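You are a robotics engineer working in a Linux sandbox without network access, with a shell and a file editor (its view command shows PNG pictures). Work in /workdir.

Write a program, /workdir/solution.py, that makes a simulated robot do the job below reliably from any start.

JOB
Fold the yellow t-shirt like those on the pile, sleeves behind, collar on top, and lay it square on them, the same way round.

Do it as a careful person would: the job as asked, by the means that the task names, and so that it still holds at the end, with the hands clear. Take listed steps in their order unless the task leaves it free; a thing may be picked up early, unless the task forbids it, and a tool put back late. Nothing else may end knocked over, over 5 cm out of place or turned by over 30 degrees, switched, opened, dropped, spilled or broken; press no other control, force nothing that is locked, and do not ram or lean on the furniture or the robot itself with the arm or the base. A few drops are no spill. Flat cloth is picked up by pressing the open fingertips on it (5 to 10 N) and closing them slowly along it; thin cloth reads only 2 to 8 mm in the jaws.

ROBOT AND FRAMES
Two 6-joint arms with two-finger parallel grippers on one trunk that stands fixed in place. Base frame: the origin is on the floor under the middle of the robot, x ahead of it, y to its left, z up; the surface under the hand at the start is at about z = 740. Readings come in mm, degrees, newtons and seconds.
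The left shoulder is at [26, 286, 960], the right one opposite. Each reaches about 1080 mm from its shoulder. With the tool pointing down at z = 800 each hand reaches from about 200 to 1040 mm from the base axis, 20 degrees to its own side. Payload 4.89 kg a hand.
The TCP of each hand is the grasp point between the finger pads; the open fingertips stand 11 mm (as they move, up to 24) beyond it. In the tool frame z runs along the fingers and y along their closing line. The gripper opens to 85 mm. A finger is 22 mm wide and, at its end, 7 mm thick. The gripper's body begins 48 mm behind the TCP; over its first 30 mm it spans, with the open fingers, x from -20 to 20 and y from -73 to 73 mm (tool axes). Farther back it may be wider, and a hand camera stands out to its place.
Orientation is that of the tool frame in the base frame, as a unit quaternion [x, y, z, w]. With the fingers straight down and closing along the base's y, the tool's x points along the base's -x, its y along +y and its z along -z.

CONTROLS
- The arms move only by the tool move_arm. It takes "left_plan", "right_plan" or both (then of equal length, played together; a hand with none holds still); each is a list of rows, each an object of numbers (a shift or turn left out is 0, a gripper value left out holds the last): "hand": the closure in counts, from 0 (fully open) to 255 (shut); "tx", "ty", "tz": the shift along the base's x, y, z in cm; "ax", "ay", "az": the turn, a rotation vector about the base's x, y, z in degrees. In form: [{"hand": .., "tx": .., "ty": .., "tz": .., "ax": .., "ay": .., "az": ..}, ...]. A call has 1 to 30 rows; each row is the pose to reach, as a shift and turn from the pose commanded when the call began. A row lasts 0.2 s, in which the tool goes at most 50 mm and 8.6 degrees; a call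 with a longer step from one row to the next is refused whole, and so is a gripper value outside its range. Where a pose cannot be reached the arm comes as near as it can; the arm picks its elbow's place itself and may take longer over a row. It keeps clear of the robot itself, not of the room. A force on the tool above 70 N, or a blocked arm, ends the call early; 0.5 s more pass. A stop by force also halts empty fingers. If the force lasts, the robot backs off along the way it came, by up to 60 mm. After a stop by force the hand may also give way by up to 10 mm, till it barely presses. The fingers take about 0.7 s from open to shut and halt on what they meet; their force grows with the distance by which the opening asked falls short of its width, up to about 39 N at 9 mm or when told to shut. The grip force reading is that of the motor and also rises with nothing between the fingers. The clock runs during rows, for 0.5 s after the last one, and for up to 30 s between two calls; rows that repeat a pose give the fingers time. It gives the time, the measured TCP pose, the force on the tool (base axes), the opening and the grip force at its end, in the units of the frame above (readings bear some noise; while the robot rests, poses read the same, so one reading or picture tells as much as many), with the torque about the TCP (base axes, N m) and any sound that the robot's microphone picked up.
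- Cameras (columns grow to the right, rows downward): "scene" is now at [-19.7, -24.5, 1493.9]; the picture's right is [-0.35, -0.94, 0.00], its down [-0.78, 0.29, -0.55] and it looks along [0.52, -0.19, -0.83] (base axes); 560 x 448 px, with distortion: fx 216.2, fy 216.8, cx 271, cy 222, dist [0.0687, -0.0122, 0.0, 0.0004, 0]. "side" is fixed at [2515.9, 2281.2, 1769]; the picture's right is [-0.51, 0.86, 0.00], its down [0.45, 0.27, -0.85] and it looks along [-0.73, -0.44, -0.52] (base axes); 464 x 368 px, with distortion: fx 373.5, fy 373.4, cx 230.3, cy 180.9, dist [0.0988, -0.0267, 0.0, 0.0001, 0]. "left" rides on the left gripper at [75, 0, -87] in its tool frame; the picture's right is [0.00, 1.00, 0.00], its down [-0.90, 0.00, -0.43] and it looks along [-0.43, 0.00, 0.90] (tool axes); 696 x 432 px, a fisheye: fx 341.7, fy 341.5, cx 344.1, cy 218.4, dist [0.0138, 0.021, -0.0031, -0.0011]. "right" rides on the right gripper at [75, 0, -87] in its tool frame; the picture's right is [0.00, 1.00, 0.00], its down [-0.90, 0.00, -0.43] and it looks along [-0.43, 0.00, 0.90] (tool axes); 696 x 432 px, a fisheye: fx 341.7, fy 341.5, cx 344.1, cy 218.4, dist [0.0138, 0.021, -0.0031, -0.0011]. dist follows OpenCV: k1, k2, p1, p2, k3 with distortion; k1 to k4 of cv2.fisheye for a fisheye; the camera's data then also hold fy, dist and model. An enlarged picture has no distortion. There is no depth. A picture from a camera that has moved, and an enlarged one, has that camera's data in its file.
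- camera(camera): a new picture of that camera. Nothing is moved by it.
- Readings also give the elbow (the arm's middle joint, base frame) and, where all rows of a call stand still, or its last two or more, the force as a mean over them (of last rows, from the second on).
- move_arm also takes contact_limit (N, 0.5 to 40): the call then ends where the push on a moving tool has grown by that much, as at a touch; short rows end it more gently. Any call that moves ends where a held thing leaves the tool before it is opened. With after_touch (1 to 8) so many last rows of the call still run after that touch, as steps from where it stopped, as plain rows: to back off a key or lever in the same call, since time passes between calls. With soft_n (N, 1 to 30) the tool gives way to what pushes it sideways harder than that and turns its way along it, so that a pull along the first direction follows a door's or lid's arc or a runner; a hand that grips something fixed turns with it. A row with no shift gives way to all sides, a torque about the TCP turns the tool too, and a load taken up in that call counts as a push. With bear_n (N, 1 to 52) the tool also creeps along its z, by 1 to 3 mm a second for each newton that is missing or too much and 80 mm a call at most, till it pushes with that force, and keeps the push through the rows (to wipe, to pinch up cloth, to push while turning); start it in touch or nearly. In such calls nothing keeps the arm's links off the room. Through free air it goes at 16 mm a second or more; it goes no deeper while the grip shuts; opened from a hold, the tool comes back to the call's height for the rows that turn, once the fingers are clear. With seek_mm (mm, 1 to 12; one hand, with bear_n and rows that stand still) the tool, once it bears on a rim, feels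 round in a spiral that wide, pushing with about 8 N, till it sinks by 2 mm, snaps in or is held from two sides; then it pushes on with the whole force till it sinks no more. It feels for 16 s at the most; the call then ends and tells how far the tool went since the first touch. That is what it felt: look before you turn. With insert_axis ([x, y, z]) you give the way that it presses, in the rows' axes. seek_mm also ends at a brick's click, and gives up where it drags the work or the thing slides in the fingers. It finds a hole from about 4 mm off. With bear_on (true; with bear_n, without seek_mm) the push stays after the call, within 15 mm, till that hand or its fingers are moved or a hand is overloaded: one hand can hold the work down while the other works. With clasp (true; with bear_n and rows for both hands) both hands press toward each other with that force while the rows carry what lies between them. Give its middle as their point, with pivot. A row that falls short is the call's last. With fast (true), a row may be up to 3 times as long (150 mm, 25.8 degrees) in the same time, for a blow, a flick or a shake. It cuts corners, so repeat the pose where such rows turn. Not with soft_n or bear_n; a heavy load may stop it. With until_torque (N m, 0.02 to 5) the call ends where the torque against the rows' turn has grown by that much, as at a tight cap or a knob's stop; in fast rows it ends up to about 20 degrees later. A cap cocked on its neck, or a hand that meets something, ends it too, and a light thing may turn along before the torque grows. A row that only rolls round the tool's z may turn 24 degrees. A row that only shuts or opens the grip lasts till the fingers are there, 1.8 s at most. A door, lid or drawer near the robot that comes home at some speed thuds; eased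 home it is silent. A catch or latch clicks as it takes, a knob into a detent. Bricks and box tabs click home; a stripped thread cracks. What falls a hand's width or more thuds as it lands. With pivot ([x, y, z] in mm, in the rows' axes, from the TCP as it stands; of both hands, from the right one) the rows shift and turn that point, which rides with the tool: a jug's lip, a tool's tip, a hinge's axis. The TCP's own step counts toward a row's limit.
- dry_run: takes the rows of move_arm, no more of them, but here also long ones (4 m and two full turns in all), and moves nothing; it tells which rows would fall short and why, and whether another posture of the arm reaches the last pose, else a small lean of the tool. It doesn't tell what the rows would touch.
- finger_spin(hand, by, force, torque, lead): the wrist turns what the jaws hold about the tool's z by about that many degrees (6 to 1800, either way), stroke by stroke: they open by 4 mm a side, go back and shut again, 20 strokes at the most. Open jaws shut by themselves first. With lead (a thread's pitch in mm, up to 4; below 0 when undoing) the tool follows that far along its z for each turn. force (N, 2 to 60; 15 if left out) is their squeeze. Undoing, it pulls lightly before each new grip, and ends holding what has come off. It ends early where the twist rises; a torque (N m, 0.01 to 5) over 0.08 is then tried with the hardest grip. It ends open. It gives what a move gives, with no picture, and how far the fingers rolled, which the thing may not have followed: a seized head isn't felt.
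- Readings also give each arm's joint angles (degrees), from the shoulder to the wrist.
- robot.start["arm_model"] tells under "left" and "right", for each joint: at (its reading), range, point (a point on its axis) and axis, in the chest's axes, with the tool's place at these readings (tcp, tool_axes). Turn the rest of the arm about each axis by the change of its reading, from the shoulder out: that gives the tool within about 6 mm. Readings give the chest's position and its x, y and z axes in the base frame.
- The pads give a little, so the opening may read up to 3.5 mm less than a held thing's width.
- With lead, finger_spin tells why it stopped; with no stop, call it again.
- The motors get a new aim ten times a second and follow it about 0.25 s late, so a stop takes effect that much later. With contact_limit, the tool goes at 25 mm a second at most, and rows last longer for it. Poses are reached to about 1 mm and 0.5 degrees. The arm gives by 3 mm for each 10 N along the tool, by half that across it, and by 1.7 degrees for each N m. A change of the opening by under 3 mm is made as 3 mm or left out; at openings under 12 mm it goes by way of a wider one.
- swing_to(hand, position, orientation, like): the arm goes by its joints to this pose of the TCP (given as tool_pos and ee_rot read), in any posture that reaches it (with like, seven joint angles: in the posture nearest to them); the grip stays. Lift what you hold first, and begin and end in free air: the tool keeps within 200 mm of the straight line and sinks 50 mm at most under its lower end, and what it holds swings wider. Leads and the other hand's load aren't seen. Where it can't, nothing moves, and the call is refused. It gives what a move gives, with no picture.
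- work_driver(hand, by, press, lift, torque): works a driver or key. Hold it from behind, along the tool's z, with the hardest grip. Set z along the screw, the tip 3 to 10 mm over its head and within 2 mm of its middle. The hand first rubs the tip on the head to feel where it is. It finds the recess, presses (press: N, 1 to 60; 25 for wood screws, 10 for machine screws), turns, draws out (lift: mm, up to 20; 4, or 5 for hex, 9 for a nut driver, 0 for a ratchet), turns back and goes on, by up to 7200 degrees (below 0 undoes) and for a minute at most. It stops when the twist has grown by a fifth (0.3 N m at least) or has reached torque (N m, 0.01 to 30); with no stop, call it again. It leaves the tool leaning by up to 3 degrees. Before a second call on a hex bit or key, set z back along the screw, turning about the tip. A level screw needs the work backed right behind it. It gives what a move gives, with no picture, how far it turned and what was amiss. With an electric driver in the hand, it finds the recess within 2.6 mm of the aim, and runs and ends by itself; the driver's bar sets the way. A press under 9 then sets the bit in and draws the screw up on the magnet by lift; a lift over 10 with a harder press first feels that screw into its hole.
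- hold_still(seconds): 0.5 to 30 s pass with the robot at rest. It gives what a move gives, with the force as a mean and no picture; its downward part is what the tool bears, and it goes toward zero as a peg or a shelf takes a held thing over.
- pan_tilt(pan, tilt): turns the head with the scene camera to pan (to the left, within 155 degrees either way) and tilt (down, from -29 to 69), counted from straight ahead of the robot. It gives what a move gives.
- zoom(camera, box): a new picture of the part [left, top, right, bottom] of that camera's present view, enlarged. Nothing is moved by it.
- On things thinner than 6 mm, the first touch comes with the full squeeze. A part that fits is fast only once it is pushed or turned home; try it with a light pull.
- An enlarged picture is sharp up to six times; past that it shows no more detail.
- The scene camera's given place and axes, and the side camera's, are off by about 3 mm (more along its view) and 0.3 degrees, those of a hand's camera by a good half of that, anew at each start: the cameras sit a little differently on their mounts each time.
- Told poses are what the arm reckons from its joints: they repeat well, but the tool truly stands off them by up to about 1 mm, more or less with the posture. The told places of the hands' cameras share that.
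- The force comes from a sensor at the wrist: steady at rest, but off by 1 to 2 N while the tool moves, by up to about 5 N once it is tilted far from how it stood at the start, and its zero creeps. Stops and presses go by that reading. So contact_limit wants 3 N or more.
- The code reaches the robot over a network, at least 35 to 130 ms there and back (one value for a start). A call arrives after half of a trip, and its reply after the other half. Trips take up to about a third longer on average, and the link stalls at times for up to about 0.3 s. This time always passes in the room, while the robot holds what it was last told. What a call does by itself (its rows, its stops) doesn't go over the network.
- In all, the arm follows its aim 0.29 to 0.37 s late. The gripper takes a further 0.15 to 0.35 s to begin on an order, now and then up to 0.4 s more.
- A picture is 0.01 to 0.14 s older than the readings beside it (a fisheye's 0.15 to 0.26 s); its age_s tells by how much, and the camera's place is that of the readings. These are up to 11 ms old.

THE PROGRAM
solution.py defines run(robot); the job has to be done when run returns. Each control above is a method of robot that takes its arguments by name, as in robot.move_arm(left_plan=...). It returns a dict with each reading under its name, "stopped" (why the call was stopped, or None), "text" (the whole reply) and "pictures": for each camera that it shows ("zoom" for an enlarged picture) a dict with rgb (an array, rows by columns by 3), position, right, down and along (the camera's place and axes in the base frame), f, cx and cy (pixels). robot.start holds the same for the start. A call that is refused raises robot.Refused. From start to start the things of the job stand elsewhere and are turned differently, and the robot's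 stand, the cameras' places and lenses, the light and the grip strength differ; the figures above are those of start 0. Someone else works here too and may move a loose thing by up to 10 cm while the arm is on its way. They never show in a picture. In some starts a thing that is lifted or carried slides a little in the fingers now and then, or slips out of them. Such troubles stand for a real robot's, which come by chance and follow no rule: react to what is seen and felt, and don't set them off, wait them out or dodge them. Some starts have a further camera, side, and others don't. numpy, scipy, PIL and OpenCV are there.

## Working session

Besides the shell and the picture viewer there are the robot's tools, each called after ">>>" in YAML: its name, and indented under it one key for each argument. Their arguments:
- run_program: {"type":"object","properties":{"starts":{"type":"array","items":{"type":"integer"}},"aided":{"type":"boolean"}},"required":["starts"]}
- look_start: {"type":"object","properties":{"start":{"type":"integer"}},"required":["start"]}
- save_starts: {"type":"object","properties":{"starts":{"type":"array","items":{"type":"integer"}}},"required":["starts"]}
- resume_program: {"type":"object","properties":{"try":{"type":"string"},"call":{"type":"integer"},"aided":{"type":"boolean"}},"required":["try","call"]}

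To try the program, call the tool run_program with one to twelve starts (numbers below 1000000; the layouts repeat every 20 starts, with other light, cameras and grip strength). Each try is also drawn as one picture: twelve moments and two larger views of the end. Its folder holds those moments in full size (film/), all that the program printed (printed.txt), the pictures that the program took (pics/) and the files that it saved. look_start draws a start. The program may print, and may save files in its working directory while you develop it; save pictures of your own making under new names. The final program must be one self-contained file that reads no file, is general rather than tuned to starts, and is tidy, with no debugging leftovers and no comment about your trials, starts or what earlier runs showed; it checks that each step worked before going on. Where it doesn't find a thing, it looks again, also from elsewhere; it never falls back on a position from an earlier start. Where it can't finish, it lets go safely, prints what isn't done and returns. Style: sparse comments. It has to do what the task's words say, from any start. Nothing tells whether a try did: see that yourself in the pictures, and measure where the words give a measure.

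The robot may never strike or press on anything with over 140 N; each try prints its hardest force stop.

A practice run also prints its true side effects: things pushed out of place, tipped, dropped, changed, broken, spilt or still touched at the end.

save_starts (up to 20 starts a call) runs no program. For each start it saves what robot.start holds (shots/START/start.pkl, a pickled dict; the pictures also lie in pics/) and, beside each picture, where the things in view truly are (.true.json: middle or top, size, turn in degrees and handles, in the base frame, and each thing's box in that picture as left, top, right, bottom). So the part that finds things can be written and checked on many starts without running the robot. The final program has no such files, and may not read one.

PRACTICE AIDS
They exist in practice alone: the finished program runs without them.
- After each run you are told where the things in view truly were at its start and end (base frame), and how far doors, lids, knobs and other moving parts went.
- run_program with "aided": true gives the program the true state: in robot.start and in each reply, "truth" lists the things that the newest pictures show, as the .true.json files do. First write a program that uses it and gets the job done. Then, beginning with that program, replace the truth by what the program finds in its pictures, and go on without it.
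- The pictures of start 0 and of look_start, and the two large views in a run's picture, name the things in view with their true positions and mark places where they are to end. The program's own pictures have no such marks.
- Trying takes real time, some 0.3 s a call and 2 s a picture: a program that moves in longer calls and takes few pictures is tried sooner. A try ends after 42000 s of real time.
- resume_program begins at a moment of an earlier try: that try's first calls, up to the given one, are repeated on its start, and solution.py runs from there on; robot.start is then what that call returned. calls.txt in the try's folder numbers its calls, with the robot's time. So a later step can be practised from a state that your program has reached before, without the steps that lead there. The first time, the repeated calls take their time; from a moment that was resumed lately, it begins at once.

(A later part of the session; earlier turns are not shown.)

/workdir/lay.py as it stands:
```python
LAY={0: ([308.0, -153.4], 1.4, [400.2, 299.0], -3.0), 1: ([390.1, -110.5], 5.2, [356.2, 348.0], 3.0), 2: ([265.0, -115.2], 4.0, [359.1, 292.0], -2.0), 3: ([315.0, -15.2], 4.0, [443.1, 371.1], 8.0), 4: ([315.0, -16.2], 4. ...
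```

>>> run_program:
  starts: [221,222,228,229,230,235,237,238,303,306,307,311]

```text
start 221: the program ran to its end; ended at 131 s after 127 calls; force stops 0; side effects: none; picture: runs/044_start221/film.png
truly, at the start (base frame, mm): yellow t-shirt middle [609.0, -91.0, 742.0], its own corners (two of the hem, then the upper outer ends) [[825.0, 96.0, 742.0], [854.0, -236.0, 742.0], [517.0, -352.0, 743.0], [472.0, 151.0, 743.0]], the middle of its top edge [407.0, -109.0, 742.0], 100% lying open; jam jar middle [643.0, -459.0, 773.0], turned -90.0 degrees; jam jar middle [564.0, -502.0, 773.0], turned -90.0 degrees; jam jar middle [643.0, -545.0, 773.0], turned -90.0 degrees; folded t-shirt middle [470.0, 354.0, 771.0], turned -87.0 degrees; jar clip middle [488.0, -464.0, 760.0], turned -84.0 degrees; folded t-shirt middle [481.0, 359.0, 750.0], turned -90.0 degrees; jam jar middle [564.0, -588.0, 773.0], turned -90.0 degrees; jar clip middle [488.0, -560.0, 760.0], turned -94.0 degrees; jam jar middle [643.0, -631.0, 773.0], turned -90.0 degrees; jar clip middle [409.0, -512.0, 760.0], turned -97.0 degrees; washing basket middle [890.0, 315.0, 777.0], turned -88.0 degrees
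truly, at the end (base frame, mm): yellow t-shirt middle [464.0, 356.0, 796.0], its own corners (two of the hem, then the upper outer ends) [[542.0, 396.0, 788.0], [552.0, 299.0, 786.0], [512.0, 415.0, 800.0], [517.0, 300.0, 807.0]], the middle of its top edge [585.0, 363.0, 782.0], 28% lying open; jam jar middle [643.0, -459.0, 773.0], turned -90.0 degrees; folded t-shirt middle [470.0, 354.0, 771.0], turned -87.0 degrees; folded t-shirt middle [481.0, 359.0, 750.0], turned -90.0 degrees; jam jar middle [564.0, -502.0, 773.0], turned -90.0 degrees; jar clip middle [488.0, -464.0, 760.0], turned -84.0 degrees; jam jar middle [643.0, -545.0, 773.0], turned -90.0 degrees; jam jar middle [564.0, -588.0, 773.0], turned -90.0 degrees; jar clip middle [488.0, -560.0, 760.0], turned -94.0 degrees; jar clip middle [409.0, -512.0, 760.0], turned -97.0 degrees; washing basket middle [890.0, 315.0, 777.0], turned -88.0 degrees; jam jar middle [643.0, -631.0, 773.0], turned -90.0 degrees; jar clip middle [409.0, -608.0, 760.0], turned -87.0 degrees; jar clip middle [488.0, -656.0, 760.0], turned -81.0 degrees
The shirt measures 230 x 177 mm, the pile 218 x 177 mm; edges within 10 mm, turned by -1 degrees.

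start 222: the program ran to its end; ended at 135 s after 125 calls; force stops 0; side effects: none; picture: runs/044_start222/film.png
truly, at the start (base frame, mm): yellow t-shirt middle [484.0, -100.0, 742.0], its own corners (two of the hem, then the upper outer ends) [[703.0, 82.0, 742.0], [727.0, -250.0, 742.0], [387.0, -360.0, 743.0], [352.0, 143.0, 743.0]], the middle of its top edge [282.0, -114.0, 742.0], 100% lying open; jam jar middle [543.0, -509.0, 773.0], turned -90.0 degrees; folded t-shirt middle [473.0, 288.0, 771.0], turned -92.0 degrees; folded t-shirt middle [483.0, 289.0, 750.0], turned -95.0 degrees; jam jar middle [543.0, -595.0, 773.0], turned -90.0 degrees; jam jar middle [464.0, -552.0, 773.0], turned -90.0 degrees; washing basket middle [790.0, 265.0, 777.0], turned -88.0 degrees; jar clip middle [388.0, -514.0, 760.0], turned -84.0 degrees; jam jar middle [464.0, -638.0, 773.0], turned -90.0 degrees; jam jar middle [543.0, -681.0, 773.0], turned -90.0 degrees; jar clip middle [388.0, -610.0, 760.0], turned -94.0 degrees
truly, at the end (base frame, mm): yellow t-shirt middle [471.0, 300.0, 797.0], its own corners (two of the hem, then the upper outer ends) [[567.0, 344.0, 790.0], [545.0, 253.0, 793.0], [525.0, 353.0, 805.0], [507.0, 247.0, 796.0]], the middle of its top edge [584.0, 312.0, 783.0], 26% lying open; folded t-shirt middle [473.0, 288.0, 771.0], turned -92.0 degrees; folded t-shirt middle [483.0, 289.0, 750.0], turned -95.0 degrees; jam jar middle [543.0, -509.0, 773.0], turned -90.0 degrees; washing basket middle [790.0, 265.0, 777.0], turned -88.0 degrees; jam jar middle [464.0, -552.0, 773.0], turned -90.0 degrees; jam jar middle [543.0, -595.0, 773.0], turned -90.0 degrees; jar clip middle [388.0, -514.0, 760.0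], turned -84.0 degrees; jam jar middle [464.0, -638.0, 773.0], turned -90.0 degrees; jam jar middle [543.0, -681.0, 773.0], turned -90.0 degrees; jar clip middle [388.0, -610.0, 760.0], turned -94.0 degrees; jar clip middle [309.0, -562.0, 760.0], turned -97.0 degrees
The shirt measures 217 x 178 mm, the pile 218 x 177 mm; edges within 20 mm, turned by 3 degrees.

start 228: the program ran to its end; ended at 125 s after 123 calls; force stops 0; side effects: none; picture: runs/044_start228/film.png
truly, at the start (base frame, mm): yellow t-shirt middle [534.0, -50.0, 742.0], its own corners (two of the hem, then the upper outer ends) [[753.0, 132.0, 742.0], [777.0, -200.0, 742.0], [437.0, -310.0, 743.0], [402.0, 193.0, 743.0]], the middle of its top edge [332.0, -64.0, 742.0], 100% lying open; jam jar middle [593.0, -459.0, 773.0], turned -90.0 degrees; folded t-shirt middle [572.0, 310.0, 771.0], turned -88.0 degrees; folded t-shirt middle [582.0, 314.0, 750.0], turned -91.0 degrees; jam jar middle [514.0, -502.0, 773.0], turned -90.0 degrees; jam jar middle [593.0, -545.0, 773.0], turned -90.0 degrees; washing basket middle [840.0, 315.0, 777.0], turned -88.0 degrees; jar clip middle [438.0, -464.0, 760.0], turned -84.0 degrees; jam jar middle [514.0, -588.0, 773.0], turned -90.0 degrees; jar clip middle [438.0, -560.0, 760.0], turned -94.0 degrees; jam jar middle [593.0, -631.0, 773.0], turned -90.0 degrees; jar clip middle [359.0, -512.0, 760.0], turned -97.0 degrees
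truly, at the end (base frame, mm): yellow t-shirt middle [568.0, 308.0, 796.0], its own corners (two of the hem, then the upper outer ends) [[648.0, 377.0, 786.0], [650.0, 262.0, 783.0], [634.0, 354.0, 800.0], [616.0, 263.0, 801.0]], the middle of its top edge [687.0, 318.0, 783.0], 28% lying open; folded t-shirt middle [572.0, 310.0, 771.0], turned -88.0 degrees; folded t-shirt middle [582.0, 314.0, 750.0], turned -91.0 degrees; jam jar middle [593.0, -459.0, 773.0], turned -90.0 degrees; jam jar middle [514.0, -502.0, 773.0], turned -90.0 degrees; jam jar middle [593.0, -545.0, 773.0], turned -90.0 degrees; jar clip middle [438.0, -464.0, 760.0], turned -84.0 degrees; washing basket middle [840.0, 315.0, 777.0], turned -88.0 degrees; jam jar middle [514.0, -588.0, 773.0], turned -90.0 degrees; jar clip middle [438.0, -560.0, 760.0], turned -94.0 degrees; jam jar middle [593.0, -631.0, 773.0], turned -90.0 degrees; jar clip middle [359.0, -512.0, 760.0], turned -97.0 degrees; jar clip middle [438.0, -656.0, 760.0], turned -81.0 degrees; jar clip middle [359.0, -608.0, 760.0], turned -87.0 degrees
The shirt measures 232 x 189 mm, the pile 218 x 177 mm; edges within 14 mm, turned by 2 degrees.

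start 229: the program ran to its end; ended at 141 s after 122 calls; force stops 0; side effects: none; picture: runs/044_start229/film.png
truly, at the start (base frame, mm): yellow t-shirt middle [634.0, 0.0, 742.0], its own corners (two of the hem, then the upper outer ends) [[853.0, 182.0, 742.0], [877.0, -150.0, 742.0], [537.0, -260.0, 743.0], [502.0, 243.0, 743.0]], the middle of its top edge [432.0, -15.0, 742.0], 100% lying open; folded t-shirt middle [623.0, 394.0, 771.0], turned -88.0 degrees; jam jar middle [693.0, -409.0, 773.0], turned -90.0 degrees; folded t-shirt middle [634.0, 399.0, 750.0], turned -90.0 degrees; jam jar middle [614.0, -452.0, 773.0], turned -90.0 degrees; jar clip middle [538.0, -414.0, 760.0], turned -84.0 degrees; jam jar middle [693.0, -495.0, 773.0], turned -90.0 degrees; jam jar middle [614.0, -538.0, 773.0], turned -90.0 degrees; jar clip middle [538.0, -510.0, 760.0], turned -94.0 degrees; jar clip middle [459.0, -462.0, 760.0], turned -97.0 degrees; jam jar middle [693.0, -581.0, 773.0], turned -90.0 degrees
truly, at the end (base frame, mm): yellow t-shirt middle [619.0, 393.0, 797.0], its own corners (two of the hem, then the upper outer ends) [[694.0, 428.0, 787.0], [689.0, 358.0, 783.0], [671.0, 442.0, 804.0], [668.0, 339.0, 802.0]], the middle of its top edge [739.0, 393.0, 780.0], 27% lying open; folded t-shirt middle [623.0, 394.0, 771.0], turned -88.0 degrees; jam jar middle [693.0, -409.0, 773.0], turned -90.0 degrees; jam jar middle [614.0, -452.0, 773.0], turned -90.0 degrees; jar clip middle [538.0, -414.0, 760.0], turned -84.0 degrees; folded t-shirt middle [634.0, 399.0, 750.0], turned -90.0 degrees; jam jar middle [693.0, -495.0, 773.0], turned -90.0 degrees; jar clip middle [538.0, -510.0, 760.0], turned -94.0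 degrees; jar clip middle [459.0, -462.0, 760.0], turned -97.0 degrees; jam jar middle [614.0, -538.0, 773.0], turned -90.0 degrees; jam jar middle [693.0, -581.0, 773.0], turned -90.0 degrees; jar clip middle [459.0, -558.0, 760.0], turned -87.0 degrees; jar clip middle [538.0, -606.0, 760.0], turned -81.0 degrees; washing basket middle [940.0, 365.0, 777.0], turned -88.0 degrees
The shirt measures 228 x 172 mm, the pile 219 x 177 mm; edges within 12 mm, turned by 1 degrees.

start 230: the program ran to its end; ended at 128 s after 122 calls; force stops 0; side effects: none; picture: runs/044_start230/film.png
truly, at the start (base frame, mm): yellow t-shirt middle [584.0, -100.0, 742.0], its own corners (two of the hem, then the upper outer ends) [[803.0, 82.0, 742.0], [827.0, -250.0, 742.0], [487.0, -360.0, 743.0], [452.0, 143.0, 743.0]], the middle of its top edge [382.0, -115.0, 742.0], 100% lying open; folded t-shirt middle [480.0, 262.0, 771.0], turned -75.0 degrees; jar clip middle [488.0, -514.0, 760.0], turned -84.0 degrees; folded t-shirt middle [490.0, 274.0, 750.0], turned -78.0 degrees; jam jar middle [643.0, -509.0, 773.0], turned -90.0 degrees; jam jar middle [564.0, -552.0, 773.0], turned -90.0 degrees; jar clip middle [409.0, -562.0, 760.0], turned -97.0 degrees; jar clip middle [488.0, -610.0, 760.0], turned -94.0 degrees; jam jar middle [643.0, -595.0, 773.0], turned -90.0 degrees; jam jar middle [564.0, -638.0, 773.0], turned -90.0 degrees
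truly, at the end (base frame, mm): yellow t-shirt middle [468.0, 263.0, 795.0], its own corners (two of the hem, then the upper outer ends) [[553.0, 313.0, 789.0], [573.0, 244.0, 788.0], [492.0, 330.0, 794.0], [523.0, 219.0, 805.0]], the middle of its top edge [572.0, 306.0, 783.0], 26% lying open; folded t-shirt middle [480.0, 262.0, 771.0], turned -75.0 degrees; folded t-shirt middle [490.0, 274.0, 750.0], turned -78.0 degrees; jam jar middle [643.0, -509.0, 773.0], turned -90.0 degrees; jam jar middle [564.0, -552.0, 773.0], turned -90.0 degrees; jar clip middle [488.0, -514.0, 760.0], turned -84.0 degrees; jam jar middle [643.0, -595.0, 773.0], turned -90.0 degrees; washing basket middle [890.0, 265.0, 777.0], turned -88.0 degrees; jar clip middle [409.0, -562.0, 760.0], turned -97.0 degrees; jar clip middle [488.0, -610.0, 760.0], turned -94.0 degrees; jam jar middle [564.0, -638.0, 773.0], turned -90.0 degrees; jam jar middle [643.0, -681.0, 773.0], turned -90.0 degrees
The shirt measures 223 x 175 mm, the pile 219 x 177 mm; edges within 12 mm, turned by 3 degrees.

start 235: the program ran to its end; ended at 119 s after 118 calls; force stops 0; side effects: none; picture: runs/044_start235/film.png
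truly, at the start (base frame, mm): yellow t-shirt middle [534.0, -50.0, 742.0], its own corners (two of the hem, then the upper outer ends) [[753.0, 132.0, 742.0], [777.0, -200.0, 742.0], [437.0, -310.0, 743.0], [402.0, 193.0, 743.0]], the middle of its top edge [332.0, -64.0, 742.0], 100% lying open; folded t-shirt middle [554.0, 338.0, 771.0], turned -85.0 degrees; jam jar middle [593.0, -459.0, 773.0], turned -90.0 degrees; folded t-shirt middle [566.0, 346.0, 750.0], turned -87.0 degrees; washing basket middle [840.0, 315.0, 777.0], turned -88.0 degrees; jam jar middle [514.0, -502.0, 773.0], turned -90.0 degrees; jam jar middle [593.0, -545.0, 773.0], turned -90.0 degrees; jar clip middle [438.0, -464.0, 760.0], turned -84.0 degrees; jam jar middle [514.0, -588.0, 773.0], turned -90.0 degrees; jam jar middle [593.0, -631.0, 773.0], turned -90.0 degrees; jar clip middle [438.0, -560.0, 760.0], turned -94.0 degrees
truly, at the end (base frame, mm): yellow t-shirt middle [546.0, 348.0, 796.0], its own corners (two of the hem, then the upper outer ends) [[626.0, 396.0, 799.0], [633.0, 320.0, 784.0], [601.0, 406.0, 808.0], [585.0, 289.0, 792.0]], the middle of its top edge [658.0, 383.0, 783.0], 27% lying open; folded t-shirt middle [554.0, 338.0, 771.0], turned -85.0 degrees; folded t-shirt middle [566.0, 346.0, 750.0], turned -87.0 degrees; jam jar middle [593.0, -459.0, 773.0], turned -90.0 degrees; jam jar middle [514.0, -502.0, 773.0], turned -90.0 degrees; jam jar middle [593.0, -545.0, 773.0], turned -90.0 degrees; jar clip middle [438.0, -464.0, 760.0], turned -84.0 degrees; washing basket middle [840.0, 315.0, 777.0], turned -88.0 degrees; jam jar middle [514.0, -588.0, 773.0], turned -90.0 degrees; jar clip middle [438.0, -560.0, 760.0], turned -94.0 degrees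; jam jar middle [593.0, -631.0, 773.0], turned -90.0 degrees; jar clip middle [359.0, -512.0, 760.0], turned -97.0 degrees; jar clip middle [438.0, -656.0, 760.0], turned -81.0 degrees; jar clip middle [359.0, -608.0, 760.0], turned -87.0 degrees
The shirt measures 228 x 175 mm, the pile 219 x 177 mm; edges within 18 mm, turned by 4 degrees.

start 237: the program ran to its end; ended at 132 s after 122 calls; force stops 0; side effects: none; picture: runs/044_start237/film.png
truly, at the start (base frame, mm): yellow t-shirt middle [559.0, 63.0, 742.0], its own corners (two of the hem, then the upper outer ends) [[778.0, 245.0, 742.0], [802.0, -87.0, 742.0], [462.0, -197.0, 742.0], [427.0, 306.0, 742.0]], the middle of its top edge [357.0, 48.0, 742.0], 100% lying open; folded t-shirt middle [516.0, 494.0, 771.0], turned -87.0 degrees; jam jar middle [593.0, -309.0, 773.0], turned -90.0 degrees; folded t-shirt middle [527.0, 499.0, 750.0], turned -90.0 degrees; washing basket middle [840.0, 465.0, 777.0], turned -88.0 degrees; jar clip middle [438.0, -314.0, 760.0], turned -84.0 degrees; jam jar middle [514.0, -352.0, 773.0], turned -90.0 degrees; jam jar middle [593.0, -395.0, 773.0], turned -90.0 degrees; jar clip middle [359.0, -362.0, 760.0], turned -97.0 degrees; jar clip middle [438.0, -410.0, 760.0], turned -94.0 degrees; jam jar middle [514.0, -438.0, 773.0], turned -90.0 degrees
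truly, at the end (base frame, mm): yellow t-shirt middle [512.0, 496.0, 797.0], its own corners (two of the hem, then the upper outer ends) [[600.0, 538.0, 791.0], [594.0, 450.0, 786.0], [564.0, 550.0, 803.0], [568.0, 453.0, 793.0]], the middle of its top edge [628.0, 502.0, 783.0], 27% lying open; jam jar middle [593.0, -309.0, 773.0], turned -90.0 degrees; jam jar middle [593.0, -395.0, 773.0], turned -90.0 degrees; jam jar middle [514.0, -352.0, 773.0], turned -90.0 degrees; jam jar middle [514.0, -438.0, 773.0], turned -90.0 degrees; jam jar middle [593.0, -481.0, 773.0], turned -90.0 degrees; jar clip middle [438.0, -314.0, 760.0], turned -84.0 degrees; folded t-shirt middle [516.0, 494.0, 771.0], turned -87.0 degrees; jar clip middle [438.0, -410.0, 760.0], turned -94.0 degrees; folded t-shirt middle [527.0, 499.0, 750.0], turned -90.0 degrees; jar clip middle [438.0, -506.0, 760.0], turned -81.0 degrees; jar clip middle [359.0, -362.0, 760.0], turned -97.0 degrees; jar clip middle [359.0, -458.0, 760.0], turned -87.0 degrees; washing basket middle [840.0, 465.0, 777.0], turned -88.0 degrees; leaflet middle [769.0, -680.0, 873.0], turned -90.0 degrees
The shirt measures 226 x 179 mm, the pile 218 x 177 mm; edges within 11 mm, turned by -0 degrees.

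start 238: the program ran to its end; ended at 131 s after 119 calls; force stops 0; side effects: none; picture: runs/044_start238/film.png
truly, at the start (base frame, mm): yellow t-shirt middle [534.0, 50.0, 742.0], its own corners (two of the hem, then the upper outer ends) [[753.0, 232.0, 742.0], [777.0, -100.0, 742.0], [437.0, -210.0, 743.0], [402.0, 293.0, 743.0]], the middle of its top edge [332.0, 35.0, 742.0], 100% lying open; folded t-shirt middle [514.0, 406.0, 771.0], turned -79.0 degrees; washing basket middle [840.0, 415.0, 777.0], turned -88.0 degrees; folded t-shirt middle [525.0, 419.0, 750.0], turned -81.0 degrees; jam jar middle [593.0, -359.0, 773.0], turned -90.0 degrees; jar clip middle [438.0, -364.0, 760.0], turned -84.0 degrees; jam jar middle [514.0, -402.0, 773.0], turned -90.0 degrees; jam jar middle [593.0, -445.0, 773.0], turned -90.0 degrees; jar clip middle [359.0, -412.0, 760.0], turned -97.0 degrees; jar clip middle [438.0, -460.0, 760.0], turned -94.0 degrees; jam jar middle [514.0, -488.0, 773.0], turned -90.0 degrees
truly, at the end (base frame, mm): yellow t-shirt middle [511.0, 407.0, 796.0], its own corners (two of the hem, then the upper outer ends) [[597.0, 457.0, 792.0], [602.0, 389.0, 785.0], [558.0, 476.0, 804.0], [557.0, 358.0, 793.0]], the middle of its top edge [626.0, 438.0, 779.0], 27% lying open; jam jar middle [593.0, -359.0, 773.0], turned -90.0 degrees; jam jar middle [514.0, -402.0, 773.0], turned -90.0 degrees; jam jar middle [593.0, -445.0, 773.0], turned -90.0 degrees; folded t-shirt middle [514.0, 406.0, 771.0], turned -79.0 degrees; folded t-shirt middle [524.0, 419.0, 750.0], turned -81.0 degrees; jam jar middle [514.0, -488.0, 773.0], turned -90.0 degrees; jar clip middle [438.0, -364.0, 760.0], turned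 -84.0 degrees; jam jar middle [593.0, -531.0, 773.0], turned -90.0 degrees; jar clip middle [438.0, -460.0, 760.0], turned -94.0 degrees; jar clip middle [359.0, -412.0, 760.0], turned -97.0 degrees; washing basket middle [840.0, 415.0, 777.0], turned -88.0 degrees; jar clip middle [438.0, -556.0, 760.0], turned -81.0 degrees; jar clip middle [359.0, -508.0, 760.0], turned -87.0 degrees
The shirt measures 222 x 174 mm, the pile 220 x 177 mm; edges within 7 mm, turned by -1 degrees.

start 303: the program ran to its end; ended at 137 s after 124 calls; force stops 0; side effects: none; picture: runs/044_start303/film.png
truly, at the start (base frame, mm): yellow t-shirt middle [534.0, 0.0, 742.0], its own corners (two of the hem, then the upper outer ends) [[753.0, 182.0, 742.0], [777.0, -150.0, 742.0], [437.0, -260.0, 743.0], [402.0, 243.0, 743.0]], the middle of its top edge [332.0, -15.0, 742.0], 100% lying open; folded t-shirt middle [556.0, 387.0, 771.0], turned -82.0 degrees; jam jar middle [593.0, -409.0, 773.0], turned -90.0 degrees; folded t-shirt middle [567.0, 397.0, 750.0], turned -85.0 degrees; jam jar middle [514.0, -452.0, 773.0], turned -90.0 degrees; jam jar middle [593.0, -495.0, 773.0], turned -90.0 degrees; jar clip middle [438.0, -414.0, 760.0], turned -84.0 degrees; washing basket middle [840.0, 365.0, 777.0], turned -88.0 degrees; jam jar middle [514.0, -538.0, 773.0], turned -90.0 degrees
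truly, at the end (base frame, mm): yellow t-shirt middle [553.0, 391.0, 794.0], its own corners (two of the hem, then the upper outer ends) [[631.0, 436.0, 783.0], [637.0, 357.0, 791.0], [594.0, 453.0, 800.0], [611.0, 342.0, 792.0]], the middle of its top edge [674.0, 406.0, 776.0], 27% lying open; jam jar middle [593.0, -409.0, 773.0], turned -90.0 degrees; folded t-shirt middle [556.0, 387.0, 771.0], turned -82.0 degrees; folded t-shirt middle [567.0, 397.0, 750.0], turned -85.0 degrees; jam jar middle [514.0, -452.0, 773.0], turned -90.0 degrees; jam jar middle [593.0, -495.0, 773.0], turned -90.0 degrees; jar clip middle [438.0, -414.0, 760.0], turned -84.0 degrees; jam jar middle [514.0, -538.0, 773.0], turned -90.0 degrees; jam jar middle [593.0, -581.0, 773.0], turned -90.0 degrees; jar clip middle [438.0, -510.0, 760.0], turned -94.0 degrees; washing basket middle [840.0, 365.0, 777.0], turned -88.0 degrees; jar clip middle [359.0, -462.0, 760.0], turned -97.0 degrees; jar clip middle [438.0, -606.0, 760.0], turned -81.0 degrees; jar clip middle [359.0, -558.0, 760.0], turned -87.0 degrees
The shirt measures 225 x 175 mm, the pile 218 x 176 mm; edges within 12 mm, turned by 1 degrees.

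start 306: the program ran to its end; ended at 128 s after 118 calls; force stops 0; side effects: none; picture: runs/044_start306/film.png
truly, at the start (base frame, mm): yellow t-shirt middle [487.0, 15.0, 742.0], its own corners (two of the hem, then the upper outer ends) [[707.0, 196.0, 742.0], [729.0, -137.0, 742.0], [389.0, -245.0, 743.0], [356.0, 259.0, 743.0]], the middle of its top edge [285.0, 2.0, 742.0], 100% lying open; jam jar middle [543.0, -359.0, 773.0], turned -90.0 degrees; folded t-shirt middle [484.0, 438.0, 771.0], turned -94.0 degrees; washing basket middle [790.0, 415.0, 777.0], turned -88.0 degrees; folded t-shirt middle [494.0, 437.0, 750.0], turned -97.0 degrees; jam jar middle [464.0, -402.0, 773.0], turned -90.0 degrees; jam jar middle [543.0, -445.0, 773.0], turned -90.0 degrees; jar clip middle [388.0, -364.0, 760.0], turned -84.0 degrees
truly, at the end (base frame, mm): yellow t-shirt middle [470.0, 439.0, 796.0], its own corners (two of the hem, then the upper outer ends) [[568.0, 460.0, 791.0], [566.0, 406.0, 786.0], [517.0, 493.0, 812.0], [496.0, 373.0, 793.0]], the middle of its top edge [577.0, 435.0, 784.0], 26% lying open; jam jar middle [543.0, -359.0, 773.0], turned -90.0 degrees; jam jar middle [543.0, -445.0, 773.0], turned -90.0 degrees; jam jar middle [464.0, -402.0, 773.0], turned -90.0 degrees; folded t-shirt middle [484.0, 438.0, 771.0], turned -94.0 degrees; folded t-shirt middle [494.0, 437.0, 750.0], turned -97.0 degrees; jam jar middle [464.0, -488.0, 773.0], turned -90.0 degrees; jam jar middle [543.0, -531.0, 773.0], turned -90.0 degrees; washing basket middle [790.0, 415.0, 777.0], turned -88.0 degrees; jar clip middle [388.0, -364.0, 760.0], turned -84.0 degrees; jar clip middle [388.0, -460.0, 760.0], turned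 -94.0 degrees; jar clip middle [309.0, -412.0, 760.0], turned -97.0 degrees; jar clip middle [388.0, -556.0, 760.0], turned -81.0 degrees; jar clip middle [309.0, -508.0, 760.0], turned -87.0 degrees
The shirt measures 220 x 173 mm, the pile 218 x 177 mm; edges within 3 mm, turned by 1 degrees.

start 307: the program ran to its end; ended at 130 s after 121 calls; force stops 0; side effects: none; picture: runs/044_start307/film.png
truly, at the start (base frame, mm): yellow t-shirt middle [584.0, 0.0, 742.0], its own corners (two of the hem, then the upper outer ends) [[803.0, 182.0, 742.0], [827.0, -150.0, 742.0], [487.0, -260.0, 743.0], [452.0, 243.0, 743.0]], the middle of its top edge [382.0, -15.0, 742.0], 100% lying open; jar clip middle [488.0, -414.0, 760.0], turned -84.0 degrees; jam jar middle [643.0, -409.0, 773.0], turned -90.0 degrees; jam jar middle [564.0, -452.0, 773.0], turned -90.0 degrees; folded t-shirt middle [522.0, 381.0, 771.0], turned -88.0 degrees; folded t-shirt middle [532.0, 386.0, 750.0], turned -91.0 degrees; jar clip middle [409.0, -462.0, 760.0], turned -97.0 degrees; jam jar middle [643.0, -495.0, 773.0], turned -90.0 degrees; jar clip middle [488.0, -510.0, 760.0], turned -94.0 degrees; jam jar middle [564.0, -538.0, 773.0], turned -90.0 degrees; washing basket middle [890.0, 365.0, 777.0], turned -88.0 degrees; jar clip middle [409.0, -558.0, 760.0], turned -87.0 degrees; jam jar middle [643.0, -581.0, 773.0], turned -90.0 degrees; jar clip middle [488.0, -606.0, 760.0], turned -81.0 degrees
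truly, at the end (base frame, mm): yellow t-shirt middle [513.0, 386.0, 796.0], its own corners (two of the hem, then the upper outer ends) [[594.0, 426.0, 786.0], [590.0, 354.0, 787.0], [551.0, 448.0, 805.0], [571.0, 325.0, 799.0]], the middle of its top edge [637.0, 393.0, 782.0], 26% lying open; jam jar middle [643.0, -409.0, 773.0], turned -90.0 degrees; folded t-shirt middle [522.0, 381.0, 771.0], turned -88.0 degrees; jam jar middle [564.0, -452.0, 773.0], turned -90.0 degrees; folded t-shirt middle [532.0, 386.0, 750.0], turned -91.0 degrees; jar clip middle [488.0, -414.0, 760.0], turned -84.0 degrees; jam jar middle [643.0, -495.0, 773.0], turned -90.0 degrees; jam jar middle [564.0, -538.0, 773.0], turned -90.0 degrees; jar clip middle [488.0, -510.0, 760.0], turned -94.0 degrees; jar clip middle [409.0, -462.0, 760.0], turned -97.0 degrees; jam jar middle [643.0, -581.0, 773.0], turned -90.0 degrees; washing basket middle [890.0, 365.0, 777.0], turned -88.0 degrees; jar clip middle [409.0, -558.0, 760.0], turned -87.0 degrees; jar clip middle [488.0, -606.0, 760.0], turned -81.0 degrees
The shirt measures 227 x 169 mm, the pile 218 x 177 mm; edges within 9 mm, turned by 2 degrees.

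start 311: the program ran to its end; ended at 142 s after 129 calls; force stops 0; side effects: none; picture: runs/044_start311/film.png
truly, at the start (base frame, mm): yellow t-shirt middle [555.0, -61.0, 742.0], its own corners (two of the hem, then the upper outer ends) [[754.0, 143.0, 742.0], [812.0, -185.0, 742.0], [486.0, -329.0, 743.0], [398.0, 167.0, 743.0]], the middle of its top edge [355.0, -96.0, 742.0], 100% lying open; jam jar middle [593.0, -409.0, 773.0], turned -90.0 degrees; folded t-shirt middle [465.0, 363.0, 771.0], turned -84.0 degrees; folded t-shirt middle [477.0, 372.0, 750.0], turned -86.0 degrees; jam jar middle [514.0, -452.0, 773.0], turned -90.0 degrees; jar clip middle [438.0, -414.0, 760.0], turned -84.0 degrees; jam jar middle [593.0, -495.0, 773.0], turned -90.0 degrees; jam jar middle [514.0, -538.0, 773.0], turned -90.0 degrees; jar clip middle [438.0, -510.0, 760.0], turned -94.0 degrees; jar clip middle [359.0, -462.0, 760.0], turned -97.0 degrees
truly, at the end (base frame, mm): yellow t-shirt middle [454.0, 363.0, 795.0], its own corners (two of the hem, then the upper outer ends) [[524.0, 425.0, 791.0], [544.0, 323.0, 786.0], [491.0, 417.0, 792.0], [525.0, 315.0, 804.0]], the middle of its top edge [575.0, 371.0, 783.0], 28% lying open; jam jar middle [593.0, -409.0, 773.0], turned -90.0 degrees; folded t-shirt middle [465.0, 363.0, 771.0], turned -84.0 degrees; jam jar middle [514.0, -452.0, 773.0], turned -90.0 degrees; jam jar middle [593.0, -495.0, 773.0], turned -90.0 degrees; folded t-shirt middle [477.0, 372.0, 750.0], turned -86.0 degrees; jar clip middle [438.0, -414.0, 760.0], turned -84.0 degrees; jam jar middle [514.0, -538.0, 773.0], turned -90.0 degrees; jam jar middle [593.0, -581.0, 773.0], turned -90.0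 degrees; jar clip middle [438.0, -510.0, 760.0], turned -94.0 degrees; washing basket middle [840.0, 365.0, 777.0], turned -88.0 degrees; jar clip middle [359.0, -462.0, 760.0], turned -97.0 degrees; jar clip middle [438.0, -606.0, 760.0], turned -81.0 degrees; jar clip middle [359.0, -558.0, 760.0], turned -87.0 degrees
The shirt measures 235 x 180 mm, the pile 218 x 177 mm; edges within 11 mm, turned by 0 degrees.
```

```bash
cd /workdir && md5sum solution.py final_043.py && cat m5.py && echo ------- && cat m12.py && echo ------- && ls runs/044_start222 runs/044_start222/pics | head -70
```

```text
ee3c47044c5eb5a10a6dfd631916c483  solution.py
ee3c47044c5eb5a10a6dfd631916c483  final_043.py
"""final top view with the true pile box, and the head's views after each fold"""
import sys,glob,json
from final import *
from mont import mont
from lay import LAY
def load(p):
    d=json.load(open(p)); d={k:(np.array(v) if k in('position','right','down','along') else v) for k,v in d.items()}
    d['rgb']=cv2.imread(p[:-5]+'.png')[...,::-1].copy(); return d
def pics(run,s,cam): return [p for p in sorted(glob.glob(f'runs/{run}_start{s}/pics/*_{cam}.json')) if '/000_' not in p]
def ortho(pic,f,z,u0,u1,half):
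    V,U=np.meshgrid(np.arange(half,-half,-1.),np.arange(u1,u0,-1.))
    return np.ascontiguousarray(sample(pic,f.at(U[...,None],V[...,None],z-740))[...,::-1])
if __name__=='__main__':
  run=sys.argv[1]; A=[];L=[]
  for s in sys.argv[2].split(','):
    f=Frame(*LAY[int(s)%20][2:]); im=ortho(load(pics(run,s,'left')[-1]),f,798,-30,260,125)
    cv2.rectangle(im,(125-95,260-229),(125+94,260),(255,0,0),1); A.append(im);L.append(s)
  mont(A,6,'v/a.png',1,L)
-------
"""cross-fold squareness in the strip's frame vs. final shape"""
from m5 import *
rows=[]
for run,ss in [a.split(':') for a in sys.argv[1:]]:
  for s in ss.split(','):
    Zs=[load(p) for p in pics(run,s,'zoom')]; ok=[]
    for z in Zs:
        try: o=Plan(z,746,*FIELD).outline('yellow'); ok.append((z,o,cv2.contourArea(o.astype('f4')),np.ptp(o,axis=0)))
        except Unclear: pass
    z,o,_,_=[x for x in ok if x[3][1]<330 and x[3][0]>400][-1]
    st=Packet(o,180+LAY[int(s)%20][1]); g=st.frame.moved(st.length,0,180)
    u,v=g.local(o).T
    k=(np.abs(v)<70)&(np.abs(v)>45)&(u>400); hem=np.polyfit(v[k],u[k],1)
    wd=[np.ptp(v[np.abs(u-x)<2]) for x in(50,130,230,330,420)]
    col0=[v[(u<25)&(v*sg>0)][np.argmin(u[(u<25)&(v*sg>0)])] for sg in(1,-1)]
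    z,o,_,_=[x for x in ok if x[3][0]<300 and x[2]>30000][-1]
    o=Plan(z,756,*FIELD).outline('yellow'); u,v=g.local(o).T
    k=(np.abs(v)<65)&(u>150); fold=np.polyfit(v[k],u[k],1)
    mids=[(v[np.abs(u-x)<3].max()+v[np.abs(u-x)<3].min())/2 for x in(40,110,190)]
    pf=Frame(*LAY[int(s)%20][2:]); im=ortho(load(pics(run,s,'left')[-1]),pf,798,-30,260,150); m=coloured(im[...,::-1],'yellow'); V=np.arange(150,-150,-1)
    m=cv2.morphologyEx(m.astype('u1'),cv2.MORPH_OPEN,np.ones((5,5))); c=max(cv2.findContours(m,0,1)[0],key=cv2.contourArea)[:,0]
    U,V=260-c[:,1],150-c[:,0]; k=(U>25)&(U<195)
    Lm,Rm=np.median(V[k&(V>0)]),np.median(V[k&(V<0)])
    tips=[V[(V-(Lm+Rm)/2)*sg>15][np.argmax(U[(V-(Lm+Rm)/2)*sg>15])] for sg in(1,-1)]
    print(s,'strip w',np.round(wd).astype(int),'hem slant %.1f'%np.degrees(hem[0]),'collar %d'%np.mean(col0),'| fold slant %.1f'%np.degrees(fold[0]),'mid',np.round(mids).astype(int),'| final box',np.ptp(V),'median',int(Lm-Rm),'out',int(V.max()-Lm),int(Rm-V.min()),'collar off %d'%(np.mean(tips)-(V.max()+V.min())/2))
-------
runs/044_start222:
calls.txt
film
film.png
pics
printed.txt
solution.py

runs/044_start222/pics:
000_left.json
000_left.png
000_right.json
000_right.png
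000_scene.json
000_scene.png
000_side.json
000_side.png
004_scene.json
004_scene.png
005_zoom.json
005_zoom.png
008_right.json
008_right.png
009_scene.json
009_scene.png
011_scene.json
011_scene.png
012_zoom.json
012_zoom.png
015_left.json
015_left.png
019_left.json
019_left.png
021_scene.json
021_scene.png
022_zoom.json
022_zoom.png
027_scene.json
027_scene.png
029_right.json
029_right.png
030_left.json
030_left.png
042_scene.json
042_scene.png
043_zoom.json
043_zoom.png
049_scene.json
049_scene.png
050_zoom.json
050_zoom.png
053_scene.json
053_scene.png
055_left.json
055_left.png
056_right.json
056_right.png
068_scene.json
068_scene.png
069_zoom.json
069_zoom.png
070_scene.json
070_scene.png
071_zoom.json
071_zoom.png
074_scene.json
074_scene.png
076_left.json
076_left.png
077_right.json
```

```bash
cd /workdir && cat replay.py; for s in 221 222 228 229 230 235 237 238 303 306 307 311; do echo -n "$s: "; cat runs/044_start$s/printed.txt; done
```

```text
"""replays a try's own pictures, in order, to its own program (ideal arms) and logs what it derived"""
import sys,glob,json,pickle,importlib.util,numpy as np,cv2,io,contextlib
from scipy.spatial.transform import Rotation as Rot
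from m5 import load,ortho
from lay import LAY
def go(run,n,src=None):
    d=f'runs/{run}_start{n}'
    sp=importlib.util.spec_from_file_location('S',src or d+'/solution.py'); M=importlib.util.module_from_spec(sp); sp.loader.exec_module(M)
    out={'off':[]}
    class Robot:
        class Refused(Exception): pass
        def __init__(s):
            s.start=pickle.load(open(f'shots/{int(n)%20}/start.pkl','rb')); s.st={k:v for k,v in s.start.items() if k!='pictures'}
            s.P={c:[p for p in sorted(glob.glob(f'{d}/pics/*_{c}.json')) if '/000_' not in p] for c in('scene','zoom','left','right')}
        def reply(s,**k): return dict(s.st,stopped=None,text='',**k)
        def pan_tilt(s,**k): return s.reply()
        def hold_still(s,**k): return s.reply()
        def dry_run(s,**k): return {'text':'every row is in reach'}
        def move_arm(s,bear_n=None,**k):
            assert len({len(v) for v in k.values()})==1
            for key,rows in k.items():
                h=key[:-5]; p0=np.array(s.st[h+'_tool_pos']); r0=Rot.from_quat(s.st[h+'_ee_rot']); pp,rp=p0,r0
                assert 1<=len(rows)<=30
                for r in rows:
                    p=p0+10*np.array([r.get(a,0) for a in('tx','ty','tz')]); q=Rot.from_rotvec([r.get(a,0) for a in('ax','ay','az')],degrees=True)*r0
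                    assert np.linalg.norm(p-pp)<=50 and np.degrees((q*rp.inv()).magnitude())<=8.6; pp,rp=p,q
                    if 'hand' in r: s.st[h+'_grip_width']=max(4,85*(1-r['hand']/255))
                s.st[h+'_tool_pos']=list(p); s.st[h+'_ee_rot']=list(q.as_quat())
            return s.reply()
        def camera(s,camera):
            if not s.P[camera]: raise s.Refused('no more pictures')
            return s.reply(pictures={camera:load(s.P[camera].pop(0))})
        def zoom(s,camera,box): return s.camera('zoom')
    ROOM={0:(30,0),1:(60,0),4:(0,15),8:(0,15),10:(45,15),11:(60,0),12:(15,0),13:(105,0),18:(0,30)}
    r=Robot()
    # which side went first: the left hand is at the hem (far) for the left side
    hov=load(r.P['right'][-4]) if len(r.P['right'])>=4 else None
    room=ROOM.get(int(n)%20,(0,0))
    if hov is not None: room=(0,room[1]) if hov['position'][0]>LAY[int(n)%20][0][0]+260 else (max(room[0],15),0)
    M.Job.room_needed=lambda s,side:room[side>0]
    def wrap(o,name,fn):
        old=getattr(o,name)
        def new(*a,**k): v=old(*a,**k); fn(v,*a); return v
        setattr(o,name,new)
    wrap(M,'hanging_skew',lambda v,*a:out.update(skew=round(v,1)))
    wrap(M.Eyes,'edge_offset',lambda v,*a:out['off'].append(int(v)))
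    wrap(M.Job,'check_side',lambda v,*a:out.setdefault('side',[]).append(int(v)))
    wrap(M.Job,'find_packet',lambda v,*a:out.update(pk=(int(v.length),int(v.width),round(float(v.fill),2))))
    wrap(M.Plan,'strays',lambda v,*a:v and out.setdefault('stray',[]).append(v))
    pf=M.Frame(*LAY[int(n)%20][2:])
    wrap(M.Job,'measure_pile',lambda v,j:out.update(pile=(*[int(x) for x in pf.local(j.pile.middle)-[114.5,0]],round(float(j.pile.frame.angle-pf.angle),1),int(j.pile_height))))
    with contextlib.redirect_stdout(io.StringIO()) as f: M.run(r)
    im=ortho(load([p for p in sorted(glob.glob(f'{d}/pics/*_left.json'))][-1]),pf,798,-30,260,150)
    m=M.coloured(im[...,::-1],'yellow'); V=np.arange(150,-150,-1); U=np.arange(260,-30,-1)
    if m.sum()>20000:
        out['mid']=[int((V[m[260-u]].max()+V[m[260-u]].min())/2) for u in(30,110,190)]
        out['w']=[int(np.ptp(V[m[260-u]])) for u in(30,110,190)]; out['v']=(int(V[m.any(0)].min()),int(V[m.any(0)].max())); out['u']=(int(U[m.any(1)].min()),int(U[m.any(1)].max()))
    t=f.getvalue()
    print(n,str(out).replace("'",'').replace(', ',',').replace('np.float64',''),'' if t.startswith('The shirt') else t[:90].replace('\n',' '))
if __name__=='__main__':
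    for n in sys.argv[2].split(','): go(sys.argv[1],n,sys.argv[3] if len(sys.argv)>3 else None)
221: The shirt measures 230 x 177 mm, the pile 218 x 177 mm; edges within 10 mm, turned by -1 degrees.
222: The shirt measures 217 x 178 mm, the pile 218 x 177 mm; edges within 20 mm, turned by 3 degrees.
228: The shirt measures 232 x 189 mm, the pile 218 x 177 mm; edges within 14 mm, turned by 2 degrees.
229: The shirt measures 228 x 172 mm, the pile 219 x 177 mm; edges within 12 mm, turned by 1 degrees.
230: The shirt measures 223 x 175 mm, the pile 219 x 177 mm; edges within 12 mm, turned by 3 degrees.
235: The shirt measures 228 x 175 mm, the pile 219 x 177 mm; edges within 18 mm, turned by 4 degrees.
237: The shirt measures 226 x 179 mm, the pile 218 x 177 mm; edges within 11 mm, turned by -0 degrees.
238: The shirt measures 222 x 174 mm, the pile 220 x 177 mm; edges within 7 mm, turned by -1 degrees.
303: The shirt measures 225 x 175 mm, the pile 218 x 176 mm; edges within 12 mm, turned by 1 degrees.
306: The shirt measures 220 x 173 mm, the pile 218 x 177 mm; edges within 3 mm, turned by 1 degrees.
307: The shirt measures 227 x 169 mm, the pile 218 x 177 mm; edges within 9 mm, turned by 2 degrees.
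311: The shirt measures 235 x 180 mm, the pile 218 x 177 mm; edges within 11 mm, turned by 0 degrees.
```

```bash
cd /workdir && S=221,222,228,229,230,235,237,238,303,306,307,311 && python3 m5.py 044 $S && python3 m12.py 044:$S; python3 replay.py 044 $S
```

```text
221 strip w [168 164 166 163 160] hem slant -3.1 collar -5 | fold slant 4.8 mid [ 1 -2 -8] | final box 191 median 175 out 9 7 collar off 1
222 strip w [158 164 161 162 165] hem slant 3.2 collar 9 | fold slant -0.5 mid [ 5  0 -2] | final box 188 median 174 out 11 3 collar off -12
228 strip w [164 164 167 169 170] hem slant 5.2 collar 10 | fold slant -0.5 mid [3 1 1] | final box 205 median 187 out 12 6 collar off 2
229 strip w [154 155 158 166 167] hem slant -0.5 collar 3 | fold slant -3.4 mid [ 2  5 10] | final box 182 median 168 out 8 6 collar off -4
230 strip w [169 164 164 163 163] hem slant -1.0 collar -6 | fold slant 0.3 mid [-1 -3 -5] | final box 186 median 175 out 9 2 collar off 9
235 strip w [164 166 165 166 165] hem slant 0.8 collar 4 | fold slant -3.0 mid [3 4 5] | final box 189 median 174 out 10 5 collar off -7
237 strip w [163 165 162 165 166] hem slant 0.6 collar 6 | fold slant -1.4 mid [2 2 3] | final box 193 median 176 out 10 7 collar off 0
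238 strip w [171 168 165 165 163] hem slant 1.0 collar 7 | fold slant -1.6 mid [4 1 1] | final box 181 median 170 out 5 6 collar off 9
303 strip w [154 155 159 161 166] hem slant 0.5 collar 6 | fold slant -0.0 mid [3 3 3] | final box 187 median 172 out 7 8 collar off -2
306 strip w [158 162 161 162 164] hem slant -1.8 collar 2 | fold slant -4.0 mid [2 2 3] | final box 184 median 172 out 7 5 collar off 3
307 strip w [155 156 157 161 164] hem slant 1.5 collar 9 | fold slant -2.4 mid [4 3 5] | final box 182 median 166 out 9 7 collar off 0
311 strip w [163 161 164 167 166] hem slant -0.5 collar -6 | fold slant -4.7 mid [1 5 9] | final box 195 median 182 out 9 4 collar off -7
221 {off: [3,-1,-3,1,-8,0,-14,-7],pile: (-5,0,0.6,41),side: [78,81],pk: (235,165,0.91),skew: (1.5),mid: [3,2,2],w: [166,175,182],v: (-92,100),u: (-2,229)} 
222 {off: [2,0,1,3,-2,-1,-13,2],pile: (-1,-1,0.1,39),side: [83,75],pk: (226,171,0.91),skew: (-2.5),mid: [6,11,15],w: [161,174,184],v: (-79,109),u: (11,231)} 
228 {off: [2,4,-4,3,0,-2,-7,0],pile: (-4,-4,0.1,45),side: [84,83],pk: (228,168,0.92),skew: (-2.8),mid: [-7,-5,-6],w: [171,187,195],v: (-105,101),u: (1,236)} 
229 {off: [-1,1,2,-1,-9,-3,-14,-9],pile: (0,-1,1.1,40),side: [79,74],pk: (232,162,0.91),skew: (1.9),mid: [-2,0,0],w: [163,169,169],v: (-91,91),u: (9,235)} 
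230 {off: [2,1,-2,-1,-2,1,-10,-3],pile: (-5,0,1.0,41),side: [78,80],pk: (229,170,0.89),skew: (2.1),mid: [2,6,10],w: [166,177,180],v: (-82,104),u: (-4,223)} 
235 {off: [-1,0,2,4,-7,-2,-13,-6],pile: (-4,0,1.3,41),side: [79,78],pk: (229,168,0.92),skew: (1.3),mid: [4,12,13],w: [164,173,179],v: (-80,109),u: (1,232)} 
237 {off: [1,0,1,3,-6,-2,-12,-2],pile: (-4,-1,0.5,41),side: [80,76],pk: (227,167,0.91),skew: (0.8),mid: [0,0,2],w: [161,176,193],v: (-95,99),u: (3,230)} 
238 {off: [3,0,0,3,2,0,-9,-5],pile: (-1,0,0.9,37),side: [81,78],pk: (229,170,0.9),skew: (0.6),mid: [1,1,0],w: [165,170,177],v: (-91,91),u: (8,228)} 
303 {off: [1,0,1,0,-3,-2,-11,-4],pile: (-3,-1,0.7,42),side: [79,74],pk: (230,165,0.92),skew: (0.4),mid: [0,4,3],w: [162,172,182],v: (-90,97),u: (4,233)} 
306 {off: [-1,1,0,2,-5,3,-8,-2],pile: (-7,-2,0.7,43),side: [78,78],pk: (224,167,0.94),skew: (1.3),mid: [-6,-4,-5],w: [168,173,170],v: (-95,89),u: (-6,218)} 
307 {off: [-2,-2,2,4,-4,-2,-12,-5],pile: (-2,-3,0.3,43),side: [80,76],pk: (234,161,0.93),skew: (-2.8),mid: [0,4,3],w: [156,168,172],v: (-87,95),u: (0,231)} 
311 {off: [-3,1,-2,3,-8,-1,-16,-5],pile: (-6,-2,1.1,41),side: [80,83],pk: (234,167,0.9),skew: (-0.6),mid: [-3,0,-2],w: [167,184,186],v: (-96,100),u: (-10,226)} 
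```

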